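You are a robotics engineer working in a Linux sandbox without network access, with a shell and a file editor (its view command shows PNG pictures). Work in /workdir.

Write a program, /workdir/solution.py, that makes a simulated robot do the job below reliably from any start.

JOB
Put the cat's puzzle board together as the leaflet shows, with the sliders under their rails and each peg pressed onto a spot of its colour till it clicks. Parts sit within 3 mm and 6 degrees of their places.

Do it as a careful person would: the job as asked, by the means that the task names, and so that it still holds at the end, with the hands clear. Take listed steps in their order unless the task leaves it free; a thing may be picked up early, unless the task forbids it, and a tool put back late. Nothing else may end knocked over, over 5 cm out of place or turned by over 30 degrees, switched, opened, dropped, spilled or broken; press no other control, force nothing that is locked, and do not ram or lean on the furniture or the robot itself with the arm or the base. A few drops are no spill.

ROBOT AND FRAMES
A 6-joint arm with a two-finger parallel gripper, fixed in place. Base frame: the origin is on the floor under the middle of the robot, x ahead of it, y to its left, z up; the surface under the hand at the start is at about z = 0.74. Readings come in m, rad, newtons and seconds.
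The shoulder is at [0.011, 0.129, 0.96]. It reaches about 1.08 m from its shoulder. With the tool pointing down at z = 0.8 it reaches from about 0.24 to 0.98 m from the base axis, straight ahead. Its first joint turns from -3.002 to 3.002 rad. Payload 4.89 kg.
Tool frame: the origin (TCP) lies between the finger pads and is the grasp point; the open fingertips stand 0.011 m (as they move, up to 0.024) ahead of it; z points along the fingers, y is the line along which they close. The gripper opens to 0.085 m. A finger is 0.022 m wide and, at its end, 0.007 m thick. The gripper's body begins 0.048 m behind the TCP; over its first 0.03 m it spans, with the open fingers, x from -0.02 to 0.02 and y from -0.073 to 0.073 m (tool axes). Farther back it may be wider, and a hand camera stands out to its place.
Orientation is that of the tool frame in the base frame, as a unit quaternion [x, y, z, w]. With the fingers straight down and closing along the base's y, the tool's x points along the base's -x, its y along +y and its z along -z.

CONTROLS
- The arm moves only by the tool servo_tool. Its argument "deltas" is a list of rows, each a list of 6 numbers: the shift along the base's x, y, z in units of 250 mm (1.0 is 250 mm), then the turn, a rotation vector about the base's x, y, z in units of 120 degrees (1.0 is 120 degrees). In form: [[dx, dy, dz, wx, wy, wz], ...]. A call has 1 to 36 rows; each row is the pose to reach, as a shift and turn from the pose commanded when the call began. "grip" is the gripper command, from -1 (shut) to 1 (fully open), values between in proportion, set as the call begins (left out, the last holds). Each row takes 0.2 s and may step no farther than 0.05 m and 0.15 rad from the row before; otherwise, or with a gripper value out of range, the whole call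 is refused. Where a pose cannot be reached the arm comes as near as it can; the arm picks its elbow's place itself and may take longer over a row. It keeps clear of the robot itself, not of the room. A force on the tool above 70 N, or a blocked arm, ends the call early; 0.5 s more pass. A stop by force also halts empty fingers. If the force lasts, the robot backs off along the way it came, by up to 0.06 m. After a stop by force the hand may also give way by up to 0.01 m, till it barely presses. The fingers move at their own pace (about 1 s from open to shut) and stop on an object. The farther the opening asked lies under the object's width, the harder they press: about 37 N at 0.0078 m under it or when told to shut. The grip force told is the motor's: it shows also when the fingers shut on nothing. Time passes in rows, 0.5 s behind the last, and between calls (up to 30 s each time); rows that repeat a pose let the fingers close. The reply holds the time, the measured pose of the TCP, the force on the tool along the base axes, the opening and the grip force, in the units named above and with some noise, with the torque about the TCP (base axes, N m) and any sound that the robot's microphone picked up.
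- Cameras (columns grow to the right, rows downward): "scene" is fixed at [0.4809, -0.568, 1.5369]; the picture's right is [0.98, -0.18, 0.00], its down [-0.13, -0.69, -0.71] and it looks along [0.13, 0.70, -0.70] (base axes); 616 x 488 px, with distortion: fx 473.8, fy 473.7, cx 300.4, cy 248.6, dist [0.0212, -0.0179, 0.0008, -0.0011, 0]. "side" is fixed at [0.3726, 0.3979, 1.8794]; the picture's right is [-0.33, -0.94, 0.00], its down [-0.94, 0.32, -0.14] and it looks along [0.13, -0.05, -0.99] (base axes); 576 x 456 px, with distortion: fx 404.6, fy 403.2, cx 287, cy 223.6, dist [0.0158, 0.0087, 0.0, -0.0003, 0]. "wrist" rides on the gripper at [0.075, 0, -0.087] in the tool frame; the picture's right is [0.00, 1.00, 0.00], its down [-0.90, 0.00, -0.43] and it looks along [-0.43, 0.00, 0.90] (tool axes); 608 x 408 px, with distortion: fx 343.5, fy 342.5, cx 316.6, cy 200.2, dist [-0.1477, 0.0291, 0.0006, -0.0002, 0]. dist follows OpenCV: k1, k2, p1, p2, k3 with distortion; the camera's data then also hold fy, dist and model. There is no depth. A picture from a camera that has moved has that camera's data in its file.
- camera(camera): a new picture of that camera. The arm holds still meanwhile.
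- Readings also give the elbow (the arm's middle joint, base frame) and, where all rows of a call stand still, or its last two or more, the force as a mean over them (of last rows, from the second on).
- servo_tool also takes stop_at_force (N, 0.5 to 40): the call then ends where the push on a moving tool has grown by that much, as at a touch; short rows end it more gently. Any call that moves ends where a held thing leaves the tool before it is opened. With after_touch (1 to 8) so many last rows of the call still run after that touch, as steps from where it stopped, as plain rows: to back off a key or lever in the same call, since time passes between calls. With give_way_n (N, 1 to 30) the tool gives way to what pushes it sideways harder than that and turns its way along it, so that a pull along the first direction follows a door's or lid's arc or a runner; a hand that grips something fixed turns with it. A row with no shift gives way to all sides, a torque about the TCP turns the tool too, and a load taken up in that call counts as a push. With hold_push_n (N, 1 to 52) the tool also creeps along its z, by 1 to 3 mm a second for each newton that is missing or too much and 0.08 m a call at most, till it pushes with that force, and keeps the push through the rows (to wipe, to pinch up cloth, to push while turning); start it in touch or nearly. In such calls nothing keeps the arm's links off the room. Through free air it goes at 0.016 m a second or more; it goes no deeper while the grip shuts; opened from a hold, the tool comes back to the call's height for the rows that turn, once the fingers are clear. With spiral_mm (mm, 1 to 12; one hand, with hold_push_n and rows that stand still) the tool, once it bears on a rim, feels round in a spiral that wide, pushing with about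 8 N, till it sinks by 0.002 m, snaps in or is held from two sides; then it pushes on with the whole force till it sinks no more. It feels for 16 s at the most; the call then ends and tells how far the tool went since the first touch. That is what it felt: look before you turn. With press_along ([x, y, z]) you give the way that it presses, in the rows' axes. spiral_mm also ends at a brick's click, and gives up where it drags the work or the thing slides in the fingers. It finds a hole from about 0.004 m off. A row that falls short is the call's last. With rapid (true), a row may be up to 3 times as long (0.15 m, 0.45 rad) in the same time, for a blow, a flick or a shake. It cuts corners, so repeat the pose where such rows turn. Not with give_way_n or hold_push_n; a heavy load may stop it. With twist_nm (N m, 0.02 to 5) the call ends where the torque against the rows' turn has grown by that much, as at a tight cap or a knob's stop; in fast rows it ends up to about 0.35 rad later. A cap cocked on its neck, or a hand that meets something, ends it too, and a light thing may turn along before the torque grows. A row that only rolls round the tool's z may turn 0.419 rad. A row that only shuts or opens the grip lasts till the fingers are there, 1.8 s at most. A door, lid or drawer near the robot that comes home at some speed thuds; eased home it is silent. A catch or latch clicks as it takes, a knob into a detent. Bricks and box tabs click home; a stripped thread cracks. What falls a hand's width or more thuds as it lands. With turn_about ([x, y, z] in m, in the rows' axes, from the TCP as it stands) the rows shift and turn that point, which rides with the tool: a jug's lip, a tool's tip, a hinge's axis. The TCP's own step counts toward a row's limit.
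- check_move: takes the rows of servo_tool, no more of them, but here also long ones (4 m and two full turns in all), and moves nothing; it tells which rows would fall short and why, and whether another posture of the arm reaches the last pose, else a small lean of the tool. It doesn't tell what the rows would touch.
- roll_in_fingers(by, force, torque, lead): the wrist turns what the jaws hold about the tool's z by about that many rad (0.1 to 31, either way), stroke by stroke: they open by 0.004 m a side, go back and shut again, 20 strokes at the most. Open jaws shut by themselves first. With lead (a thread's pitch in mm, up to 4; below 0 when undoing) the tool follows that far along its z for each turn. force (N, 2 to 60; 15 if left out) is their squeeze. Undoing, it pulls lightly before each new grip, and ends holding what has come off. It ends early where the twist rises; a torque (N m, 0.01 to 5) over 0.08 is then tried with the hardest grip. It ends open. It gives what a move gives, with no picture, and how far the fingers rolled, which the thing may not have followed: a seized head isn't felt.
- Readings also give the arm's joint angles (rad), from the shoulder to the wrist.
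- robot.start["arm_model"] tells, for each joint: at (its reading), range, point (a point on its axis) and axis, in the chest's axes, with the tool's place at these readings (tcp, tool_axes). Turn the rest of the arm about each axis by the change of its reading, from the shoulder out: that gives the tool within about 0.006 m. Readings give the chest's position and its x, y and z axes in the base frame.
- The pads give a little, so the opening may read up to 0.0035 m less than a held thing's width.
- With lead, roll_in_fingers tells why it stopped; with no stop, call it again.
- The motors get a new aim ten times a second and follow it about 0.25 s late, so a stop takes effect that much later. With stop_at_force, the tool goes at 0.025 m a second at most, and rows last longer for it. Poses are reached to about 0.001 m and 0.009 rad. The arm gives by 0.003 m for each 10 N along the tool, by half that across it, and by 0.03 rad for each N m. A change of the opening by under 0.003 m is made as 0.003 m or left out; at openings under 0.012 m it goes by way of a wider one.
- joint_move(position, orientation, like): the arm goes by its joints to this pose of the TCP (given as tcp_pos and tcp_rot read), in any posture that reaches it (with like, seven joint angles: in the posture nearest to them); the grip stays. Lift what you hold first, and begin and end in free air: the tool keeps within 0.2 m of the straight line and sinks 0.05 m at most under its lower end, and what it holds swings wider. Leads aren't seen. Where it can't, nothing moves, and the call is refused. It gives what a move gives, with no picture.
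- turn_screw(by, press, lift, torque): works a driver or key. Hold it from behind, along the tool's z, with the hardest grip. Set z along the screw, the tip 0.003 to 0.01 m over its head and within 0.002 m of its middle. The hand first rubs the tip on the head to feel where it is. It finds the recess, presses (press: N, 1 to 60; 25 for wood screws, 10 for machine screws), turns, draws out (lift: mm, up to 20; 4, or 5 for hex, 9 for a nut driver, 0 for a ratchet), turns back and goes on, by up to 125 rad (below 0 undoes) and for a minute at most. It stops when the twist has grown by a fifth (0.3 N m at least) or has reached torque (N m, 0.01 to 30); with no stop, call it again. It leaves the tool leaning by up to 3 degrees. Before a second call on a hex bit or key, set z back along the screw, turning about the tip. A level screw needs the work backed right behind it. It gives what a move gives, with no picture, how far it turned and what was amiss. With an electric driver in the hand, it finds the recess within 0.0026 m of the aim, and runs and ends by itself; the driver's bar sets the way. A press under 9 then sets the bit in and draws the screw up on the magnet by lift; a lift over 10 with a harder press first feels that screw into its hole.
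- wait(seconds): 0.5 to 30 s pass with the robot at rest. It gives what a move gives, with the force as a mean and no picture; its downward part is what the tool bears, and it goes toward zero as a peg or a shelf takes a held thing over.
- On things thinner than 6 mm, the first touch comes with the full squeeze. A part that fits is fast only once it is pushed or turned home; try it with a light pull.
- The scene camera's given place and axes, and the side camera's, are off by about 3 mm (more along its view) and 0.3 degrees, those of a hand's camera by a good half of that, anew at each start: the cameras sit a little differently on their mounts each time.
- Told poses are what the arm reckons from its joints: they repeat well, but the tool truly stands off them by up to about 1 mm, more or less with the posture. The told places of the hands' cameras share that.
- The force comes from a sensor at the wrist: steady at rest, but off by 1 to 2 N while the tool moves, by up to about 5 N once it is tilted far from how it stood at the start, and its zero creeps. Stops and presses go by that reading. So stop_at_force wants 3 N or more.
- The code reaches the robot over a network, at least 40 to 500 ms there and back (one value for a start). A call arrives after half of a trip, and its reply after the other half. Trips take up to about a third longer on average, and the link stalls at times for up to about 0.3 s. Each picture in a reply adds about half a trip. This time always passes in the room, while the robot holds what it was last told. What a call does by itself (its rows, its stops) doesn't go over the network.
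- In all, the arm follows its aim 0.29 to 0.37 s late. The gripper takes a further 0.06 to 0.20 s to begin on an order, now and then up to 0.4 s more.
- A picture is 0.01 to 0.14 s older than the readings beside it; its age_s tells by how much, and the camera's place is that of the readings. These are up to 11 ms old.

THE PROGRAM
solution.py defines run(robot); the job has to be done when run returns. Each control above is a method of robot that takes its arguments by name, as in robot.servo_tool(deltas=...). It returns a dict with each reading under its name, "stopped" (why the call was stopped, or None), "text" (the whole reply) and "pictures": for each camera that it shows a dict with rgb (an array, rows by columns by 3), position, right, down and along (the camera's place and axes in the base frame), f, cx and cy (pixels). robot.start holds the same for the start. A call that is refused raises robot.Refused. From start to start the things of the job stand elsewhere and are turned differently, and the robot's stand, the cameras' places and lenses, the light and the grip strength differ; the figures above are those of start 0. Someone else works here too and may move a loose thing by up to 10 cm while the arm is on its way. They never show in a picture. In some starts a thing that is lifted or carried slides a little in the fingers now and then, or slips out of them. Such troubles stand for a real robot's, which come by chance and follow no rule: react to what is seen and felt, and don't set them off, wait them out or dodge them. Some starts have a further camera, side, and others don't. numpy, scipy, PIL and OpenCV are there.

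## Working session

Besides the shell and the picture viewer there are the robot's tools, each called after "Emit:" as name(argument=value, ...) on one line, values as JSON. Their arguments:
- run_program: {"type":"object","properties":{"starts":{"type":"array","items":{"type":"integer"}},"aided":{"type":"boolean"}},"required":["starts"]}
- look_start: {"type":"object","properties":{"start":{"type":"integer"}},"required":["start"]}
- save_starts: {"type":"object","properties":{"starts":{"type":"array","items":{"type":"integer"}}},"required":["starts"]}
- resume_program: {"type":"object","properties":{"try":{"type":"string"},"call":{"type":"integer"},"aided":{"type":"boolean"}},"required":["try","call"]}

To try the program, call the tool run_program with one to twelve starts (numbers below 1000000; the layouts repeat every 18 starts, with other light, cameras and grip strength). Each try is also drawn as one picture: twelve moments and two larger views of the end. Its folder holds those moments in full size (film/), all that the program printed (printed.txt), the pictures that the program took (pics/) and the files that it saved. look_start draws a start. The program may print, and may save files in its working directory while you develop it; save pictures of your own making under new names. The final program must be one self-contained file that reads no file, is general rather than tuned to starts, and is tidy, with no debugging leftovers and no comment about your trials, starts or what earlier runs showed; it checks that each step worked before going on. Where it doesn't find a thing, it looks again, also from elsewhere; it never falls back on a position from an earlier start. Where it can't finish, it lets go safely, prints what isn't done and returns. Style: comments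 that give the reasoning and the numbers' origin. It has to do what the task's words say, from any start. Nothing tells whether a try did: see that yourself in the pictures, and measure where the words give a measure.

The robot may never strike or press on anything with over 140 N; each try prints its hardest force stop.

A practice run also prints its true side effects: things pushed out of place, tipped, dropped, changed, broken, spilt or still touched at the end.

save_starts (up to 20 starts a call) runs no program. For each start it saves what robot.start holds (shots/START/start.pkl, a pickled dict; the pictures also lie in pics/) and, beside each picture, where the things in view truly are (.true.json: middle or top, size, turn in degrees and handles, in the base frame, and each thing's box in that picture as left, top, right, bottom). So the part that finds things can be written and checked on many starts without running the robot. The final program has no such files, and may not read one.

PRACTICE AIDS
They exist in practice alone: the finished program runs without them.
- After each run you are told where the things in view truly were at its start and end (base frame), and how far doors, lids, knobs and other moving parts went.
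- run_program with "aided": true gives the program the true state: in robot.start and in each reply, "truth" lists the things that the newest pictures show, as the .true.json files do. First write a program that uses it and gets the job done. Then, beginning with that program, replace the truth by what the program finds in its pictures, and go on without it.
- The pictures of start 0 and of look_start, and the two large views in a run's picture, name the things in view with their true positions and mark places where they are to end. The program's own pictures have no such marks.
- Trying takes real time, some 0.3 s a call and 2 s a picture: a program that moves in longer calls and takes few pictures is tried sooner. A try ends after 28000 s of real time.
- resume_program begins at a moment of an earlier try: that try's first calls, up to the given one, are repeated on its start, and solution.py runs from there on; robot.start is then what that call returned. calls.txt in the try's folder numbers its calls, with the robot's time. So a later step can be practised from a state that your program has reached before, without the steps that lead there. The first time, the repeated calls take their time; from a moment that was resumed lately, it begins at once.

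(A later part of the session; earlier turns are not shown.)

View /workdir/dev/v/p.png

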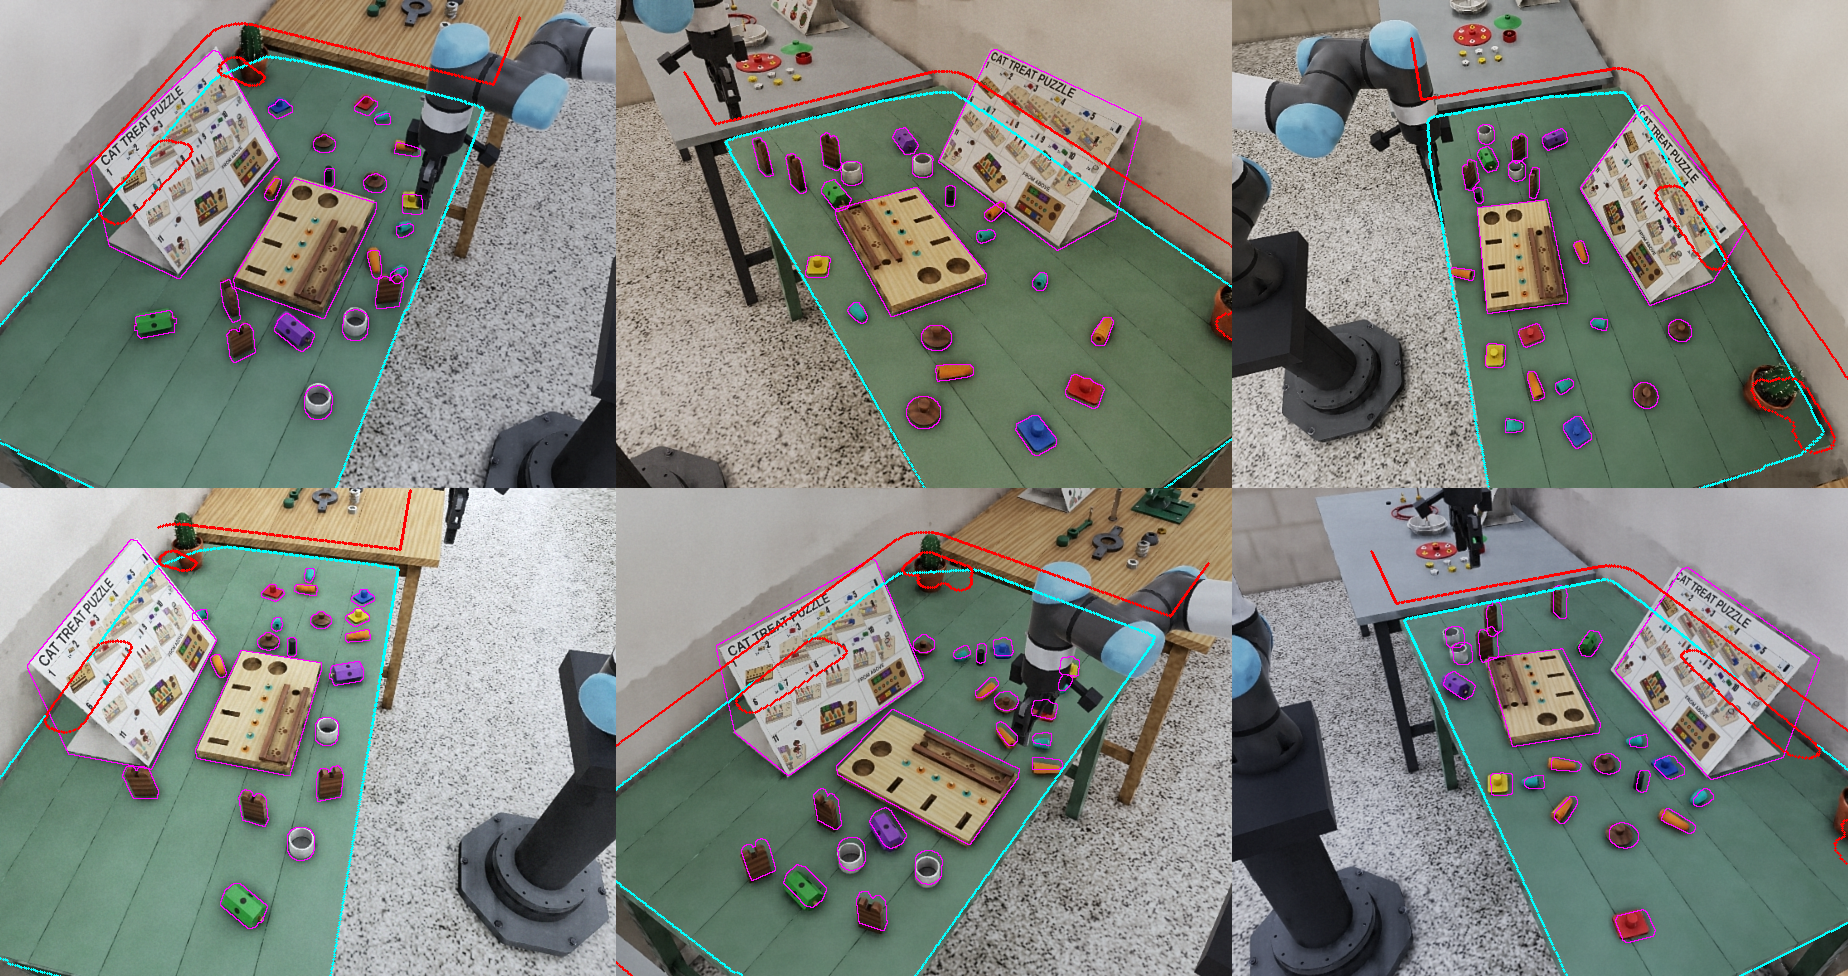

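```bash
cd /workdir/dev; wc -l src/*.py debug.py lib.py; cat build.sh; cat src/a_geometry.py src/b_shapes.py
```

```text
   79 src/a_geometry.py
  248 src/b_shapes.py
  261 src/c_vision.py
  213 src/d_world.py
  149 src/e_arm.py
  139 src/f_plan.py
  194 src/g_job.py
   56 debug.py
   42 lib.py
 1381 total
#!/bin/sh
cd /workdir/dev
if [ "$1" = final ]; then cat src/*.py | grep -v '^ *note(' > ../solution.py; else cat src/*.py debug.py > ../solution.py; fi
python -c "import ast;ast.parse(open('/workdir/solution.py').read())" && wc -l ../solution.py
from collections import namedtuple
from functools import lru_cache
from itertools import product

import cv2
import numpy as np
from scipy.ndimage import distance_transform_edt, maximum_filter1d
from scipy.optimize import least_squares
from scipy.spatial import ConvexHull
from scipy.spatial.transform import Rotation

MM = 0.001
DEG = np.pi / 180
EX, EY, EZ = np.eye(3)
TABLE = 0.74  # height of the table top, given with the task


class Trouble(Exception):
    """A step did not work out; the caller looks again and decides anew."""


# ---------------------------------------------------------------- poses

def unit(v):
    v = np.asarray(v, float)
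    return v / np.maximum(np.linalg.norm(v, axis=-1, keepdims=True), 1e-12)


def turn(vector):
    return Rotation.from_rotvec(vector).as_matrix()


def pose(place=(0, 0, 0), axes=np.eye(3)):
    T = np.eye(4)
    T[:3, :3], T[:3, 3] = axes, place
    return T


def inverse(T):
    return pose(-T[:3, :3].T @ T[:3, 3], T[:3, :3].T)


def apply(T, points):
    """Points through one pose, or through each of a stack of poses."""
    if np.ndim(points) == 1:
        return T[..., :3, :3] @ points + T[..., :3, 3]
    return points @ np.swapaxes(T[..., :3, :3], -1, -2) + T[..., None, :3, 3]


def shifted(T, by):
    T = T.copy()
    T[..., :3, 3] += by
    return T


def turned(T, vector, about):
    R = turn(vector)
    return pose(about - R @ about, R) @ T


def turn_between(A, B):
    """Rotation vector, in base axes, that takes pose A's axes to pose B's."""
    return Rotation.from_matrix(B[:3, :3] @ A[:3, :3].T).as_rotvec()


def swing_to(a, b):
    """Rotation vector of the shortest turn from direction a to direction b."""
    axis = np.cross(a, b)
    if np.linalg.norm(axis) < 1e-9:
        axis = np.cross(a, EX if abs(a[0]) < 0.9 else EY)
    return unit(axis) * np.arccos(np.clip(a @ b, -1, 1))


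def blend(A, B, share):
    return pose(A[:3, 3] + share * (B[:3, 3] - A[:3, 3]), turn(share * turn_between(A, B)) @ A[:3, :3])


def heading(angle):
    return np.array([np.cos(angle), np.sin(angle), 0.0])


# ---------------------------------------------------------------- colours
# Colours are told apart by log(red / green) and log(blue / green), counted from the table's own
# green, which takes out the camera's colour cast. Each runs from a pale to a deep end; the ends
# were read off hand-camera pictures. Neutral ones are split by brightness afterwards.

(UNSEEN, BENCH, WOOD, BROWN, WHITE, GREY, BLACK, CLAY,
 RED, YELLOW, BLUE, TEAL, ORANGE, GREEN, PURPLE) = range(15)
HUES = {
    BENCH: ((0.04, 0.03), (-0.20, 0.0)), WHITE: ((0.17, 0.12), (0.26, 0.24)),
    WOOD: ((0.26, 0.0), (0.48, -0.33)), BROWN: ((0.40, 0.10), (0.70, -0.24)),
    CLAY: ((0.88, -0.27), (1.05, -0.40)), RED: ((1.05, 0.14), (2.0, 0.05)),
    YELLOW: ((0.28, -0.75), (0.45, -2.5)), ORANGE: ((0.58, -0.70), (0.90, -0.95)),
    BLUE: ((-0.18, 0.50), (-0.70, 1.05)), TEAL: ((-0.75, 0.11), (-1.5, 0.13)),
    GREEN: ((-0.28, -0.25), (-0.90, -0.85)), PURPLE: ((0.52, 0.56), (1.0, 1.3))}
HUE_SPAN, HUE_STEP = 2.5, 0.01


def hue_chart():
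    """The nearest colour for each cell of a grid over the two log ratios."""
    steps = np.arange(-HUE_SPAN, HUE_SPAN, HUE_STEP) + HUE_STEP / 2
    grid = np.stack(np.meshgrid(steps, steps, indexing="ij"), -1)
    distances = []
    for pale, deep in np.array(list(HUES.values())):
        share = np.clip((grid - pale) @ (deep - pale) / np.sum((deep - pale) ** 2), 0, 1)
        distances.append(np.linalg.norm(grid - pale - share[..., None] * (deep - pale), axis=-1))
    return np.array(list(HUES), np.uint8)[np.argmin(distances, 0)]


HUE_CHART = hue_chart()


# ---------------------------------------------------------------- shapes
# All sizes are in mm and were measured in close-ups by the hand camera. A shape is a union of
# convex pieces, each given by its corners; a part's origin is the middle of its foot, z is up.

def lathe(*profile, sides=32):
    """Round piece from (radius, height) pairs."""
    a = np.arange(sides) * 2 * np.pi / sides
    return np.vstack([np.c_[r * np.cos(a), r * np.sin(a), np.full(sides, z)] for r, z in profile]) * MM


def block(xs, ys, zs):
    return np.array([(x, y, z) for x in xs for y in ys for z in zs], float) * MM


def slab(xs, outline):
    """Piece that has the same (y, z) outline at both x."""
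    return np.array([(x, y, z) for x in xs for y, z in outline], float) * MM


def skin(pieces, gap):
    """Points on the faces of convex pieces, about `gap` apart."""
    points = []
    for piece in pieces:
        for a, b, c in piece[ConvexHull(piece).simplices]:
            n = int(max(np.linalg.norm(b - a), np.linalg.norm(c - a), np.linalg.norm(c - b)) / gap * 1.5) + 1
            i, j = np.triu_indices(n + 1)
            points.append(a + np.outer(i / n, b - a) + np.outer((n - j) / n, c - a))
    points = np.vstack(points)
    return points[np.unique(np.round(points / gap), axis=0, return_index=True)[1]]


def walls(pieces):
    """Per piece the planes (normal, offset) of its faces."""
    planes = [ConvexHull(piece).equations for piece in pieces]
    return [p[np.unique(np.round(p, 4), axis=0, return_index=True)[1]] for p in planes]


def distance_to(planes, points):
    """Distance of each point from a shape, below 0 inside; it errs on the short side at corners."""
    return np.min([(points @ p[:, :3].T + p[:, 3]).max(-1) for p in planes], 0)


class Kind:
    """What is known of one sort of part.

    rests: turns (axis, degrees) from upright to each way it can lie on a flat top, upright first.
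    holds: where the jaws can take it, as a height on its axis and the line along which they close.
    flips: turns about its middle that leave it looking the same; round parts also spin about z.
    """

    def __init__(self, name, colours, pieces, rests, holds, flips=(), spins=False):
        self.name, self.colours, self.pieces, self.holds, self.spins = name, colours, pieces, holds, spins
        self.corners = np.vstack(pieces)
        self.height = self.corners[:, 2].max()
        self.middle = EZ * self.height / 2
        self.radius = np.linalg.norm(self.corners - self.middle, axis=1).max()
        self.skin = skin(pieces, 2 * MM)
        self.planes = walls(pieces)
        self.rests = [turn(axis * angle * DEG) for axis, angle in [(EZ, 0), *rests]]
        self.alike = np.array([turned(pose(axes=turn(EZ * spin * DEG)), flip, self.middle)
                               for flip in [np.zeros(3), *flips] for spin in range(0, 360 if spins else 1, 15)])
        # Probes lie a little inside the skin, so that they show the part's colour from any side.
        spread = self.skin[np.linspace(0, len(self.skin) - 1, 48).astype(int)]
        self.probes = spread + 2 * MM * unit(self.skin.mean(0) - spread)
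        self.own = np.isin(np.arange(PURPLE + 1), colours)

    def headings(self, axes, degrees):
        """These axes, turned about the vertical in steps, as far as that makes a difference."""
        if self.spins and abs(axes[2, 2]) > 0.99:
            return [axes]
        return [turn(EZ * angle * DEG) @ axes for angle in range(0, 360, degrees)]

    def lying(self, axes, place, floor=TABLE):
        """Pose with these axes, the middle over `place` and the lowest corner on the floor."""
        T = pose(np.r_[place[:2], 0] - axes @ self.middle, axes)
        T[2, 3] = floor - (self.corners @ axes[2]).min()
        return T


def slider(colour_name, colour):
    plate = np.vstack([block((-25, 25), (-16, 16), (0, 5.5)), block((-21, 21), (-20, 20), (0, 5.5))])
    holds = [(19, heading(angle * DEG)) for angle in range(0, 180, 15)] + [(3, EX), (3, EY)]
    return Kind(colour_name + " slider", [colour], [plate, lathe((9.6, 5), (9.6, 22.5), (7.5, 25.6))],
                [(EX, 120), (EY, 129), (EX, 180)], holds, flips=[EZ * np.pi])


def peg(name, colour, height, lean, holds):
    shape = lathe((11, 0), (11, 12), (8, height - 5), (6.1, height - 2), (3, height), sides=24)
    # Where a lying peg is hard to get at, the jaws may also close on it askew, or on its two ends.
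    lying = turn(EY * lean * DEG)
    askew = [(11, heading(angle * DEG) @ lying) for angle in (55, 70, 110, 125)] + [(height / 2, lying[0])]
    return Kind(name, [colour], [shape], [(EY, lean)], [(z, EY) for z in holds] + askew, spins=True)


def drum(colour_name, colour):
    pieces = [lathe((19.2, -32.9), (22, -31.3), (22, 31.3), (19.2, 32.9), sides=6),
              lathe((3.3, -39.4), (3.3, 39.4), sides=8)]
    flips = [(Rotation.from_rotvec(EX * k * 60 * DEG) * Rotation.from_rotvec(EZ * j * np.pi)).as_rotvec()
             for k in range(6) for j in range(2)]
    return Kind(colour_name + " drum", [colour], [p[:, [2, 0, 1]] + EZ * 19.05 * MM for p in pieces], [],
                [(19, EY), (19, EX)], flips[1:])


HORN = np.array([(4.7, 70), (4.7, 79), (8.2, 85), (15, 85), (21.8, 75.5), (21.8, 70)])
SLIDERS = [slider("red", RED), slider("yellow", YELLOW), slider("blue", BLUE)]
PIN = Kind("stop pin", [BLACK, GREY], [lathe((8.2, 0), (9, 1.2), (9, 40.8), (7.8, 42))], [(EY, 90)],
           [(36, EY), (28, EY), (21, EY)], flips=[EX * np.pi], spins=True)
PEGS = [peg("teal peg", TEAL, 34, 100, (11.5, 14)), peg("orange peg", ORANGE, 58, 94, (14, 22))]
UPRIGHT = Kind("upright", [BROWN], [block((-6.9, 6.9), (-21.8, 21.8), (0, 70)), slab((-6.9, 6.9), HORN),
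                                    slab((-6.9, 6.9), HORN * (-1, 1))], [(EY, 90), (EX, 90)],
               list(product((62, 45), (EX, EY))), flips=[EZ * np.pi])
DRUMS = [drum("purple", PURPLE), drum("green", GREEN)]
CUP = Kind("cup", [WHITE, GREY], [lathe((22, 0), (23, 1.5), (23, 36))], [(EY, 90), (EX, 180)],
           [(28, EY), (18, EY)], spins=True)
COVER = Kind("cover", [BROWN], [lathe((19, 0), (19, 6)), lathe((25, 6), (25, 9.6)),
                                lathe((9.6, 9), (9.6, 26.7), (7.3, 29.8))], [(EY, 130), (EX, 180)],
             [(22, EY), (8, EY)], spins=True)
KINDS = [*SLIDERS, PIN, *PEGS, UPRIGHT, *DRUMS, CUP, COVER]

# The board's origin is the middle of its underside; x runs towards the cup wells and y towards
# the slots for the uprights.
BOARD_TOP = 24
TRACK_Y, MOUTH_X, PIN_X = -64, 60, 48
STUDS = [(-135 + 37 * i, 2) for i in range(6)]  # orange spots at even i, teal ones at odd i
STUD_HEIGHT = 9
SLOTS = [(-128 + 82 * i, 64) for i in range(3)]
WELLS = [(118, 62), (118, -2)]
RAILS = [block((-156, MOUTH_X), ys, (BOARD_TOP, 35)) for ys in ((-94, -79), (-49, -34))]
BOARD = [block((-160, 160), (-100, 100), (0, BOARD_TOP)), *RAILS, block((-156, -144), (-79, -49), (BOARD_TOP, 32)),
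         *[block((x - 3, x + 3), (y - 3, y + 3), (BOARD_TOP, BOARD_TOP + STUD_HEIGHT)) for x, y in STUDS]]
BOARD_SKIN, BOARD_PLANES = skin(BOARD, 2.5 * MM), walls(BOARD)


class Place:
    """Where a part belongs. `way` is the shift (mm) from there back to where it enters its hole or track."""

    def __init__(self, kind, x, y, z, way):
        self.kind, self.pose, self.way = kind, pose(np.array([x, y, BOARD_TOP + z]) * MM), np.array(way) * MM


# The leaflet's steps 2 to 11, in their order. Its view from above has the sliders side by side in
# the middle of their track, and the purple drum nearer to the cups.
PLACES = [*[Place(kind, -103.2 + 50.5 * i, TRACK_Y, 0, (193 - 50.5 * i, 0, 0)) for i, kind in enumerate(SLIDERS)],
          Place(PIN, PIN_X, TRACK_Y, -16, (0, 0, 16)),
          *[Place(PEGS[1 - i % 2], *STUDS[i], 0, (0, 0, STUD_HEIGHT)) for i in (1, 3, 5, 0, 2, 4)],
          *[Place(UPRIGHT, *slot, -16, (0, 0, 16)) for slot in SLOTS],
          *[Place(kind, SLOTS[1 - i][0] + 41, SLOTS[0][1], 38.3, (0, 0, 35)) for i, kind in enumerate(DRUMS)],
          *[Place(CUP, *well, -16, (0, 0, 16)) for well in WELLS],
          *[Place(COVER, *well, 14, (0, 0, 6)) for well in WELLS]]


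def board_edges():
    """Points on the edges in the board's top face, and the ways from the pale wood across them."""
    points, ways = [], []

    def line(a, b, way):
        for p in np.linspace(a, b, int(np.linalg.norm(np.subtract(a, b)) / 4) + 2):
            points.append(p)
            ways.append(way)

    line((-156, 100.1), (156, 100.1), (0, 1))
    line((66, -100.1), (156, -100.1), (0, -1))
    line((160.1, -96), (160.1, 96), (1, 0))
    line((-160.1, -26), (-160.1, 96), (-1, 0))
    for x, y in SLOTS:
        for s in (-1, 1):
            line((x - 4.5, y + 22.2 * s), (x + 4.5, y + 22.2 * s), (0, -s))
            line((x + 7.1 * s, y - 19), (x + 7.1 * s, y + 19), (-s, 0))
    for centre, radius in [*[(w, 23.6) for w in WELLS], ((PIN_X, TRACK_Y), 9.2), *[(s, 8.75) for s in STUDS]]:
        for a in np.linspace(0, 2 * np.pi, int(radius * 1.7), endpoint=False):
            points.append(centre + radius * heading(a)[:2])
            ways.append(-heading(a)[:2])
    return np.c_[points, np.full(len(points), BOARD_TOP)] * MM, np.c_[ways, np.zeros(len(ways))]


BOARD_EDGES, BOARD_EDGE_WAYS = board_edges()

# The leaflet is an A3 card that leans back by 30 degrees on a stand; its origin is the middle of
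# its lower edge, and x points to its back.
LEAFLET = [np.vstack([block((0, 185), (-210, 210), (0,)), block((149, 160), (-210, 210), (257,))])]
LEAFLET_SKIN, LEAFLET_PLANES = skin(LEAFLET, 5 * MM), walls(LEAFLET)


# ---------------------------------------------------------------- the hand

OPEN = 0.085
LENS = np.array([0.075, 0, -0.0868])  # the hand camera in the tool frame, given with the task
LENS_AXES = Rotation.from_matrix(np.array([[0, 1, 0], [-0.9025, 0, -0.4308], [-0.4308, 0, 0.9025]]).T).as_matrix()


def tip_lead(opening):
    """How far the fingertips stand ahead of the TCP: they swing on links 57.5 mm long, which
    gives the task's 11 mm when open and 24 mm when shut."""
    return np.sqrt(0.0575 ** 2 - (opening / 2 - 0.0057) ** 2) - 0.033


@lru_cache(None)
def hand_shape(opening_mm):
    """Convex pieces of the hand in the tool frame (fingers first), and their planes."""
    h, tip = opening_mm / 2, tip_lead(opening_mm * MM) / MM
    finger = [block((-11, 11), (h, h + 7.5), (tip - 38, tip)),
              slab((-13, 13), [(h + 2, tip - 8), (h + 10.5, tip - 8), (h + 30, tip - 47), (h + 30, tip - 57),
                               (h + 2, tip - 52)]),
              slab((-19.5, 19.5), [(h + 3, tip - 39), (h + 13, tip - 41), (20, -82), (7, -76)]),
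              slab((-12, 12), [(h + 31, tip - 46), (h + 20, tip - 50), (25, -85), (68, -93), (67, -60)])]
    body = [block((-30, 30), (-38, 38), (-90, -64)), lathe((42, -300), (42, -84), sides=8),
            block((-15, 15), (-15, 15), (-28, 2)) @ LENS_AXES.T + LENS,
            np.vstack([block((72, 84), (-6, 6), (-112, -100)), block((35,), (-6, 6), (-140, -125))]),
            block((-60, -35), (-22, 22), (-132, -88))]
    pieces = [p * (1, side, 1) for p in finger for side in (1, -1)] + body
    return pieces, walls(pieces)


def hand(opening):
    return hand_shape(int(round(np.clip(opening, 0, OPEN) / MM)))
```

```bash
cd /workdir/dev; cat src/c_vision.py src/d_world.py
```

```text
# ---------------------------------------------------------------- pictures

def disc(radius):
    return cv2.getStructuringElement(cv2.MORPH_ELLIPSE, (2 * radius + 1,) * 2)


class Camera:
    """What is learnt about one camera: its colour cast and how it really sits on its mount."""

    def __init__(self):
        self.cast = np.array([-0.22, -0.14, 4.85])  # the table's log ratios and log brightness
        self.mount = np.eye(4)

    def classify(self, rgb):
        logs = np.log(rgb + 6)  # the offset tames the grain in dark pixels
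        hue = np.dstack([logs[..., 0] - logs[..., 1], logs[..., 2] - logs[..., 1]])
        light = logs.mean(2)
        # Home in on the table's green from the side that faces away from the grey floor.
        hues, green = hue[::4, ::4].reshape(-1, 2), np.array([-0.35, -0.17])
        for radius in (0.25, 0.15, 0.1, 0.08):
            near = np.linalg.norm(hues - green, axis=1) < radius
            green = np.median(hues[near], 0) if near.any() else green
        if near.mean() > 0.08 and green[0] < -0.08:
            self.cast = np.r_[green, np.median(light[::4, ::4].ravel()[near])]
        cell = np.clip((hue - self.cast[:2] + HUE_SPAN) / HUE_STEP, 0, len(HUE_CHART) - 1).astype(int)
        labels = HUE_CHART[cell[..., 0], cell[..., 1]]
        level = self.cast[2]
        if near.mean() <= 0.08 and np.mean(labels == WOOD) > 0.2:
            level = np.percentile(light[labels == WOOD], 70) - 0.42  # pale wood is that much brighter
        # Dark faces take on the table's green by reflection: black looks like it, and brown like wood.
        labels[(labels == BENCH) & (light < level - 0.85)] = WHITE
        labels[(labels == WOOD) & (light < level - 0.25)] = BROWN
        # Where two colours blur into a third, a seam under 5 px wide forms; its sides share it out.
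        seam = cv2.erode(labels, disc(2)) != cv2.dilate(labels, disc(2))
        labels = labels[tuple(distance_transform_edt(seam, return_distances=False, return_indices=True))]
        neutral = labels == WHITE
        labels[neutral & (light < level - 0.15)] = GREY
        labels[neutral & (light < level - 0.85)] = BLACK
        return labels


class View:
    """One picture: its colours, the camera's geometry and, for the hand camera, the tool's pose."""

    def __init__(self, picture, camera, opening=None):
        self.camera, self.opening = camera, opening
        self.rgb = cv2.GaussianBlur(np.asarray(picture["rgb"], np.float32), (0, 0), 0.7)
        self.labels = camera.classify(self.rgb)
        axes = np.array([picture["right"], picture["down"], picture["along"]], float).T
        self.told = pose(picture["position"], Rotation.from_matrix(axes).as_matrix())
        self.focal = np.array([picture["f"], picture.get("fy", picture["f"])])
        self.centre = np.array([picture["cx"], picture["cy"]])
        self.dist = picture.get("dist", np.zeros(5))
        self.fingers = np.zeros(self.labels.shape, bool)
        if opening is not None:
            # The camera's told pose is steadier than the reading of the tool's turn.
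            self.tool = self.told @ inverse(pose(LENS, LENS_AXES))
            fingers = [apply(self.tool, piece[piece[:, 2] > -0.095]) for piece in hand(opening)[0][:8]]
            self.fingers = self.paint(fingers, grow=3)

    @property
    def eye(self):
        return self.told @ self.camera.mount

    def project(self, points, eye=None):
        eye = self.eye if eye is None else eye
        q = (points - eye[:3, 3]) @ eye[:3, :3]
        # The clip keeps the lens formula from folding far-off points back into the picture.
        x, y = (np.clip(q[..., k] / np.maximum(q[..., 2], 1e-3), -1.3, 1.3) for k in (0, 1))
        k1, k2, p1, p2, k3 = self.dist
        r = x * x + y * y
        gain = 1 + r * (k1 + r * (k2 + r * k3))
        return np.stack([x * gain + 2 * p1 * x * y + p2 * (r + 2 * x * x),
                         y * gain + 2 * p2 * x * y + p1 * (r + 2 * y * y)], -1) * self.focal + self.centre

    def pixel_size(self, point):
        return np.linalg.norm(point - self.told[:3, 3]) / self.focal[0]

    def read(self, image, pixels, outside=0):
        u, v = np.rint(pixels[..., 0]).astype(int), np.rint(pixels[..., 1]).astype(int)
        inside = (u >= 0) & (v >= 0) & (u < image.shape[1]) & (v < image.shape[0])
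        return np.where(inside, image[np.where(inside, v, 0), np.where(inside, u, 0)], outside)

    def shows(self, points, pixels):
        """Which points are in the picture and not behind a finger. The camera sits in the middle
        plane of the jaws, so nothing that lies between them is hidden by them."""
        seen = ~self.read(self.fingers, pixels, True)
        if self.opening is not None:
            between = np.abs(apply(inverse(self.tool), points)[..., 1]) < self.opening / 2 + 1.5 * MM
            seen |= between & (self.read(self.labels, pixels) != UNSEEN)
        return seen

    def colours_at(self, points):
        pixels = self.project(points)
        return np.where(self.read(self.fingers, pixels, True), UNSEEN, self.read(self.labels, pixels))

    def paint(self, pieces, grow=0):
        """Mask of the pixels that convex pieces (in the base frame) cover."""
        mask = np.zeros(self.labels.shape, np.uint8)
        for piece in pieces:
            hull = np.rint(cv2.convexHull(self.project(piece).astype(np.float32)) * 16).astype(np.int32)
            cv2.fillConvexPoly(mask, hull, 1, shift=4)
        return cv2.dilate(mask, disc(grow)) > 0

    def outline(self, pieces):
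        """Points on the outline of convex pieces, every 2.5 px, with their outward normals in the picture."""
        rims = []
        for piece in pieces:
            pixels = self.project(piece)
            ring = cv2.convexHull(pixels.astype(np.float32), returnPoints=False)[:, 0]
            if len(ring) < 3:
                continue
            ring = np.r_[ring, ring[0]]
            sides = np.diff(pixels[ring], axis=0)
            rims.append((piece[ring], pixels[ring], unit(sides[:, ::-1] * (1, -1)), np.linalg.norm(sides, axis=1)))
        points, normals = [np.zeros((0, 3))], [np.zeros((0, 2))]
        for k, (corners, _, ways, lengths) in enumerate(rims):
            ends = np.r_[0, np.cumsum(lengths)]
            at = np.arange(1, ends[-1], 2.5)
            side = np.searchsorted(ends, at) - 1
            share = ((at - ends[side]) / lengths[side])[:, None]
            spots = corners[side] * (1 - share) + corners[side + 1] * share
            pixels, free = self.project(spots), np.ones(len(at), bool)
            for _, rim, rim_ways, _ in rims[:k] + rims[k + 1:]:
                free &= (pixels @ rim_ways.T - np.sum(rim[:-1] * rim_ways, 1)).max(1) > 1
            free &= self.shows(spots, pixels)
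            points.append(spots[free])
            normals.append(ways[side][free])
        return np.vstack(points), np.vstack(normals)

    def profiles(self, pixels, normals, offsets):
        """Colours along short lines through the pixels."""
        lines = (pixels[:, None] + normals[:, None] * offsets[..., None]).astype(np.float32)
        return cv2.remap(self.rgb, lines[..., 0], lines[..., 1], cv2.INTER_LINEAR, borderMode=cv2.BORDER_REPLICATE)


def steepest(values, offsets):
    """Where each profile (sampled every half pixel) falls most steeply, and by how much a pixel."""
    fall = values[:, :-2] - values[:, 2:]
    k, rows = np.clip(fall.argmax(1), 1, fall.shape[1] - 2), np.arange(len(fall))
    a, b, c = fall[rows, k - 1], fall[rows, k], fall[rows, k + 1]
    fine = np.clip((a - c) / np.minimum(a - 2 * b + c, -1e-6) / 4, -0.5, 0.5)
    return np.broadcast_to(offsets, values.shape)[rows, k + 1] + fine, b


def part_edges(view, kind, T, reach):
    """Outline points of a part at pose T, their normals, and how far out (px) the picture has the edge."""
    points, normals = view.outline([apply(T, piece) for piece in kind.pieces])
    if not len(points):
        return points, normals, np.zeros(0)
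    pixels = view.project(points)
    steps = np.arange(-reach - 4, reach + 4) + 0.5
    labels = view.read(view.labels, pixels[:, None] + normals[:, None] * steps[:, None])
    own = np.c_[np.zeros(len(points)), np.cumsum(kind.own[labels], 1)]
    drop = 2 * own[:, 4:-4] - own[:, :-8] - own[:, 8:]  # own colour in the 4 px before, less the 4 px after
    places = np.arange(-reach, reach + 1)
    best = (drop - np.abs(places) / (reach + 1)).argmax(1)
    rows = np.arange(len(points))
    found = (drop[rows, best] >= 3) & (labels[rows, best + 6] != UNSEEN)
    # The labels give the edge to a pixel or so; the blur between the two sides' colours gives the rest.
    offsets = places[best][:, None] + np.arange(-2.5, 3.6, 0.5)
    colours = view.profiles(pixels, normals, offsets)
    colours -= 0.5 * colours.mean(2, keepdims=True)  # hue counts more than brightness, which shadows change
    contrast = unit(colours[:, :2].mean(1) - colours[:, -2:].mean(1))
    out, _ = steepest(np.einsum("nkc,nc->nk", colours, contrast), offsets)
    return points, normals, np.where(found, out, np.nan)


def top_edges(view, covered, T, reach):
    """As part_edges, for the edges in the board's top; `covered` masks the parts in front of it."""
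    points, ways = apply(T, BOARD_EDGES), BOARD_EDGE_WAYS @ T[:3, :3].T
    pixels = view.project(points)
    along = unit(view.project(points + MM * np.cross(EZ, ways)) - pixels)
    normals = along[:, ::-1] * (1, -1)
    normals *= np.sign(np.sum(normals * (view.project(points + MM * ways) - pixels), 1))[:, None]
    keep = ~np.any([view.read(covered | view.fingers, pixels + k * normals, True) for k in (-4, 0, 4)], 0)
    points, pixels, normals = points[keep], pixels[keep], normals[keep]
    if not len(points):
        return points, normals, np.zeros(0)
    offsets = np.arange(-reach - 1, reach + 1.1, 0.5)
    out, fall = steepest(view.profiles(pixels, normals, offsets).mean(2), offsets)
    on_wood = view.read(view.labels, pixels + (out - 3)[:, None] * normals) == WOOD
    return points, normals, np.where((fall > 7) & on_wood, out, np.nan)


def fit_pose(T, views, edges, about, spread, axes=np.eye(3), reaches=(8, 5, 3)):
    """Moves a pose till the model's edges lie on those in the pictures.

    spread: how far off the pose may be, along and about `axes` through the model's point `about`.
    Returns the pose, the share of the visible edge points that agree within 1.3 px, and their number.
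    """
    first, spread, agreement, count = T, np.asarray(spread, float), 0.0, 0
    for reach in reaches:
        found, count = [], 0
        for view in views:
            points, normals, out = edges(view, T, reach)
            ok, count = np.isfinite(out), count + len(out)
            if ok.any():
                aims = view.project(points[ok]) + normals[ok] * out[ok, None]
                found.append((view, apply(inverse(T), points[ok]), normals[ok], aims))
        if sum(len(f[1]) for f in found) < 6:
            return first, 0.0, count
        for scale in (reach / 2, reach / 4, reach / 5):
            centre, rows, errors = apply(T, about), [], []
            for view, local, normals, aims in found:
                points = apply(T, local)
                pixels = view.project(points + np.vstack([np.zeros(3), np.eye(3) * 1e-4])[:, None])
                slope = np.sum((pixels[1:] - pixels[0]) * normals, -1).T / 1e-4
                rows.append(np.c_[slope @ axes, np.cross(points - centre, slope) @ axes] * spread)
                errors.append(np.sum((aims - pixels[0]) * normals, 1))
            rows, errors = np.vstack(rows), np.concatenate(errors)
            weighted = rows / (1 + (errors / scale) ** 2)[:, None]
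            gone = np.r_[(centre - apply(first, about)) @ axes, turn_between(first, T) @ axes]
            step = np.linalg.solve(weighted.T @ rows + np.eye(6), weighted.T @ errors - gone / np.maximum(spread, 1e-3))
            agreement = np.sum(np.abs(errors - rows @ step) < 1.3) / count
            step *= spread
            T = shifted(turned(T, axes @ step[3:], centre), axes @ step[:3])
    return T, agreement, count


FLAT = np.array([20 * MM, 20 * MM, 0, 0, 0, 30 * DEG])  # a thing on a flat top only slides and spins
FREE = np.array([15 * MM] * 3 + [20 * DEG] * 3)


def fit_part(kind, T, views, spread=FLAT, **options):
    return fit_pose(T, views, lambda view, at, reach: part_edges(view, kind, at, reach), kind.middle, spread, **options)


def fit_board(T, views, in_front, **options):
    covered = {view: view.paint(in_front + [apply(T, piece) for piece in BOARD[1:]], grow=2) for view in views}
    return fit_pose(T, views, lambda view, at, reach: top_edges(view, covered[view], at, reach), np.zeros(3),
                    FLAT / 4, **options)


def calibrate(camera, board, views, in_front):
    """Finds how the hand camera really sits, from views of the board with the hand turned different
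    ways. The task gives the size of that error: some 2 mm and 0.2 degrees."""
    def poses(x):
        return (shifted(turned(board, EZ * x[2] * DEG, board[:3, 3]), np.r_[x[:2], 0] * MM),
                pose(x[3:6] * 2 * MM, turn(x[6:] * 0.2 * DEG)))

    def errors(x):
        T, mount = poses(x)
        return np.concatenate([np.sum((view.project(apply(T, local), view.told @ mount) - aims) * normals, 1)
                               for view, local, normals, aims in found] + [0.5 * x[3:]])

    x = np.zeros(9)
    for reach in (7, 4, 3):
        T, camera.mount = poses(x)
        found = []
        for view in views:
            covered = view.paint(in_front + [apply(T, piece) for piece in BOARD[1:]], grow=2)
            points, normals, out = top_edges(view, covered, T, reach)
            ok = np.isfinite(out)
            found.append((view, apply(inverse(T), points[ok]), normals[ok],
                          view.project(points[ok]) + normals[ok] * out[ok, None]))
        x = least_squares(errors, x, loss="cauchy", f_scale=reach / 5, diff_step=None).x
    T, camera.mount = poses(x)
    return T


# ---------------------------------------------------------------- what is where
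# Maps cover all that the arm reaches ahead of it; their rows run along x, their columns along y.

MAP_CORNER, MAP_SPAN, CELL = np.array([0.2, -1.1]), np.array([1.2, 2.2]), 4 * MM
FLOOR = np.stack(np.meshgrid(*[c + (np.arange(round(s / CELL)) + 0.5) * CELL for c, s in zip(MAP_CORNER, MAP_SPAN)],
                             [TABLE], indexing="ij"), -1)[:, :, 0]
FROM_BASE, REACH = np.linalg.norm(FLOOR[..., :2], axis=2), 1.13  # the shoulder's 1.08 m, counted from the base


def shares(labels, *colours):
    """Among the views that see a spot, the share that show one of these colours there."""
    return (np.isin(labels, colours).sum(0) / np.maximum((labels != UNSEEN).sum(0), 1)).astype(np.float32)


def largest_blob(mask):
    """The largest patch in a map, not counting what is thinner than three cells."""
    _, blobs = cv2.connectedComponents(cv2.morphologyEx(mask.astype(np.uint8), cv2.MORPH_OPEN, disc(1)))
    return blobs == 1 + np.bincount(blobs.ravel(), minlength=2)[1:].argmax()


def best_match(pattern, degrees):
    """Slides and turns a pattern over maps. pattern(x, y), in mm, lists (map, region, weight); the
    score is the weighted sum of each map's mean over its region. Returns the best score and pose."""
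    steps = np.arange(-63, 64) * CELL / MM
    u, v = np.meshgrid(steps, steps, indexing="ij")
    best = (-np.inf, None)
    for angle in np.asarray(degrees) * DEG:
        c, s = np.cos(angle), np.sin(angle)
        score = sum(cv2.filter2D(values, -1, region * np.float32(weight / region.sum()), borderType=cv2.BORDER_CONSTANT)
                    for values, region, weight in pattern(c * u + s * v, c * v - s * u))
        if score.max() > best[0]:
            best = score.max(), pose(FLOOR.reshape(-1, 3)[score.argmax()], turn(EZ * angle))
    return best


def find_board(views):
    """Rough pose of the board, or None: pale wood with dark rails along one side, on the green table."""
    labels = np.array([view.colours_at(FLOOR + EZ * BOARD_TOP * MM) for view in views])
    wood, brown, bench = shares(labels, WOOD), shares(labels, BROWN), shares(labels, BENCH)

    def pattern(x, y):
        top, around = (abs(x) < 160) & (abs(y) < 100), (abs(x) < 180) & (abs(y) < 120)
        track = (x > -156) & (x < MOUTH_X) & (abs(y - TRACK_Y) < 30)
        return [(wood - bench, top & ~track, 1), (brown, track & (abs(y - TRACK_Y) > 15), 0.5),
                (bench - wood, around & ~top, 1)]

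    score, T = best_match(pattern, range(0, 360, 3))
    return T if score > 1.1 else None  # 2.5 would be a perfect match; a bare edge of a wooden top stays under 1


def fit_new_part(kinds, spots, pictures):
    """The part of one of these kinds that best explains its colour over some spots, or None.

    pictures: for each view its labels, less whatever is explained already.
    """
    own = kinds[0].own
    worth = own - 2.0 * np.isin(np.arange(len(own)), (BENCH, WOOD))  # other colours may be things in front

    def areas(kind, T):
        pieces = [apply(T, piece) for piece in kind.pieces]
        return sum(np.bincount(labels[view.paint(pieces)], minlength=len(own)) * view.pixel_size(T[:3, 3]) ** 2
                   for view, labels in pictures.items())

    guesses = []
    for kind in kinds:
        for axes in kind.rests:
            poses = np.array([kind.lying(a, np.zeros(2), spots[0, 2]) for a in kind.headings(axes, 30)])
            points = apply(poses, kind.probes)[:, None] + (spots * (1, 1, 0))[:, None]
            score = sum(worth[view.read(labels, view.project(points))].sum(-1) for view, labels in pictures.items())
            guesses += [(kind, shifted(poses[k], spots[score[k].argmax()] * (1, 1, 0)))
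                        for k in np.argsort(-score.max(1))[:6]]
    guesses.sort(key=lambda guess: -areas(*guess) @ worth)
    fits = [(kind, *fit_part(kind, T, list(pictures))[:2]) for kind, T in guesses[:6]]
    kind, T, agreement = max(fits, key=lambda fit: fit[2] * max(areas(*fit[:2]) @ worth, 0))
    area = areas(kind, T)
    whole = any(np.mean(view.colours_at(apply(T, kind.probes)) != UNSEEN) > 0.9 for view in pictures)
    return Part(kind, T) if whole and agreement > 0.6 and area[own].sum() > 0.6 * area[1:].sum() else None


class Part:
    def __init__(self, kind, T):
        self.kind, self.pose = kind, T
        self.place = None  # its place on the board, once it is there

    @property
    def pieces(self):
        return [apply(self.pose, piece) for piece in self.kind.pieces]

    @property
    def middle(self):
        return apply(self.pose, self.kind.middle)


class World:
    """The table, the board, the leaflet and the parts, as last seen."""

    def __init__(self):
        self.board = self.leaflet = None
        self.parts = []
        self.table = np.zeros(FLOOR.shape[:2], bool)
        self.tall = np.zeros(FLOOR.shape[:2], bool)  # where things stand that don't belong to the job

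    def pieces(self):
        return [piece for part in self.parts for piece in part.pieces]

    def move_board(self, T):
        for part in self.parts:
            if part.place:
                part.pose = T @ inverse(self.board) @ part.pose
        self.board = T

    def map_table(self, views):
        """Finds the table's outline, the leaflet and other tall things, from views all over the table."""
        labels = np.array([view.colours_at(FLOOR) for view in views])
        bare = cv2.morphologyEx((labels == BENCH).any(0).astype(np.uint8), cv2.MORPH_OPEN, disc(2))
        cells = np.argwhere(largest_blob(shares(labels, BENCH) > 0.6))[:, ::-1].astype(np.int32)
        self.table = cv2.fillConvexPoly(np.zeros_like(bare), cv2.convexHull(cells), 1) > 0
        frame = cv2.fillConvexPoly(np.zeros_like(bare), np.int32(cv2.boxPoints(cv2.minAreaRect(cells))), 1) > 0
        bench, paper = bare.astype(np.float32), shares(labels, WHITE, GREY)

        def pattern(x, y):
            band, card = (x > 0) & (x < 60), abs(y) < 210
            return [(paper - bench, band & card, 1), (bench, (x < 0) & (x > -30) & card, 1),
                    (bench, band & (y > 210) & (y < 240), 0.5), (bench, band & (y < -210) & (y > -240), 0.5)]

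        score, T = best_match(pattern, range(-60, 61))
        self.leaflet = T if score > 2.1 else None  # 3 would be perfect; the table's edge before a wall gives 2
        covered = frame & (bare == 0)
        for T, planes in (self.board, BOARD_PLANES), (self.leaflet, LEAFLET_PLANES):
            if T is not None:
                covered &= distance_to(planes, apply(inverse(T), FLOOR + EZ * MM)) > 10 * MM
        # No part covers a patch 7 cm across.
        self.tall = cv2.morphologyEx(covered.astype(np.uint8), cv2.MORPH_OPEN, disc(8)) > 0
        # The wall and other people's tables begin behind and beside this one.
        beyond = cv2.dilate(frame.astype(np.uint8), disc(25)) == 0
        self.tall |= beyond & (FLOOR[..., 0] > FLOOR[self.table][:, 0].min())

    def update(self, views, held=()):
        """Brings the parts up to date with new pictures; someone may have moved one."""
        for part in list(self.parts):
            probes = apply(part.pose, part.kind.probes)
            seeing = [view for view in views if np.mean(view.colours_at(probes) != UNSEEN) > 0.7]
            near = [view for view in seeing if view.pixel_size(part.middle) < 0.9 * MM or len(seeing) > 1]
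            if near and not part.place:
                T, agreement, _ = fit_part(part.kind, part.pose, near)
                part.pose = T if agreement > 0.5 else part.pose
            if seeing and not part.place:
                labels = [view.colours_at(apply(part.pose, part.kind.probes)) for view in seeing]
                if np.isin(labels, (BENCH, WOOD)).mean() > 0.3:
                    self.parts.remove(part)
        self.search(views, held)

    def search(self, views, held=()):
        """Adds the parts on the table that the pictures show and that aren't known yet."""
        known = self.pieces() + [apply(self.board, piece) for piece in BOARD[:4]] + list(held)
        if self.leaflet is not None:
            known.append(apply(self.leaflet, LEAFLET[0]))
        pictures = {view: np.where(view.paint(known, grow=2) | view.fingers, UNSEEN, view.labels) for view in views}
        area = self.table & ~self.tall & (FROM_BASE < REACH + 0.05)
        pixels = {view: view.project(FLOOR[area] + EZ * 5 * MM) for view in views}
        for colours in dict.fromkeys(tuple(kind.colours) for kind in KINDS[::-1]):  # a cup's grey inside is no pin
            kinds, untried = [kind for kind in KINDS if tuple(kind.colours) == colours], area.astype(np.uint8)
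            while True:
                labels = np.array([view.read(pictures[view], pixels[view]) for view in views])
                votes = untried.copy()
                votes[area] &= shares(labels, *colours) > 0.55
                blob = largest_blob(votes)
                if not blob.any():
                    break
                seeing = {view: pictures[view] for view, row in zip(views, labels) if np.isin(row[blob[area]], colours).any()}
                part = fit_new_part(kinds, FLOOR[blob][::1 + blob.sum() // 200], seeing)
                if part is None:
                    untried[blob] = 0
                    continue
                self.parts.append(part)
                for view in views:
                    pictures[view][view.paint(part.pieces, grow=2)] = UNSEEN


class Relief:
    """The height of whatever stands on each square mm, spread sideways by three margins.

    What is above this relief can also come straight down from higher up.
    """
    TIGHT, ROOMY, WIDE = range(3)  # margins of 2, 8 and 48 mm: for fingers, for the hand, for the arm's links

    def __init__(self, world, without=None):
        def heights(points, cell):
            grid = np.zeros(np.rint(MAP_SPAN / cell).astype(int), np.int16)
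            np.maximum.at(grid, self.cells(points, grid), np.rint((points[:, 2] - TABLE) / MM).astype(np.int16))
            return grid

        big = world.tall * np.int16(270)  # as high as the leaflet, the tallest thing about
        if world.leaflet is not None:
            big = np.maximum(big, heights(apply(world.leaflet, LEAFLET_SKIN), CELL))
        big = cv2.dilate(big, disc(1))
        skins = [apply(part.pose, part.kind.skin) for part in world.parts if part is not without]
        fine = heights(np.vstack(skins + [np.zeros((0, 3)) if world.board is None else apply(world.board, BOARD_SKIN)]), MM)
        fine = np.maximum(fine, cv2.resize(big, fine.shape[::-1], interpolation=cv2.INTER_NEAREST))
        tight = cv2.dilate(fine, disc(2))
        self.maps = [tight, cv2.dilate(tight, disc(6)), cv2.dilate(tight[2::4, 2::4].copy(), disc(12))]

    @staticmethod
    def cells(points, grid):
        return tuple(np.clip((points[..., k] - MAP_CORNER[k]) * (n / MAP_SPAN[k]), 0, n - 1).astype(np.int32)
                     for k, n in enumerate(grid.shape))

    def headroom(self, points, margin):
        """How far the lowest of these points is above the relief."""
        grid = self.maps[margin]
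        return (points[..., 2] - grid[self.cells(points, grid)] * MM).min(-1) - TABLE
```

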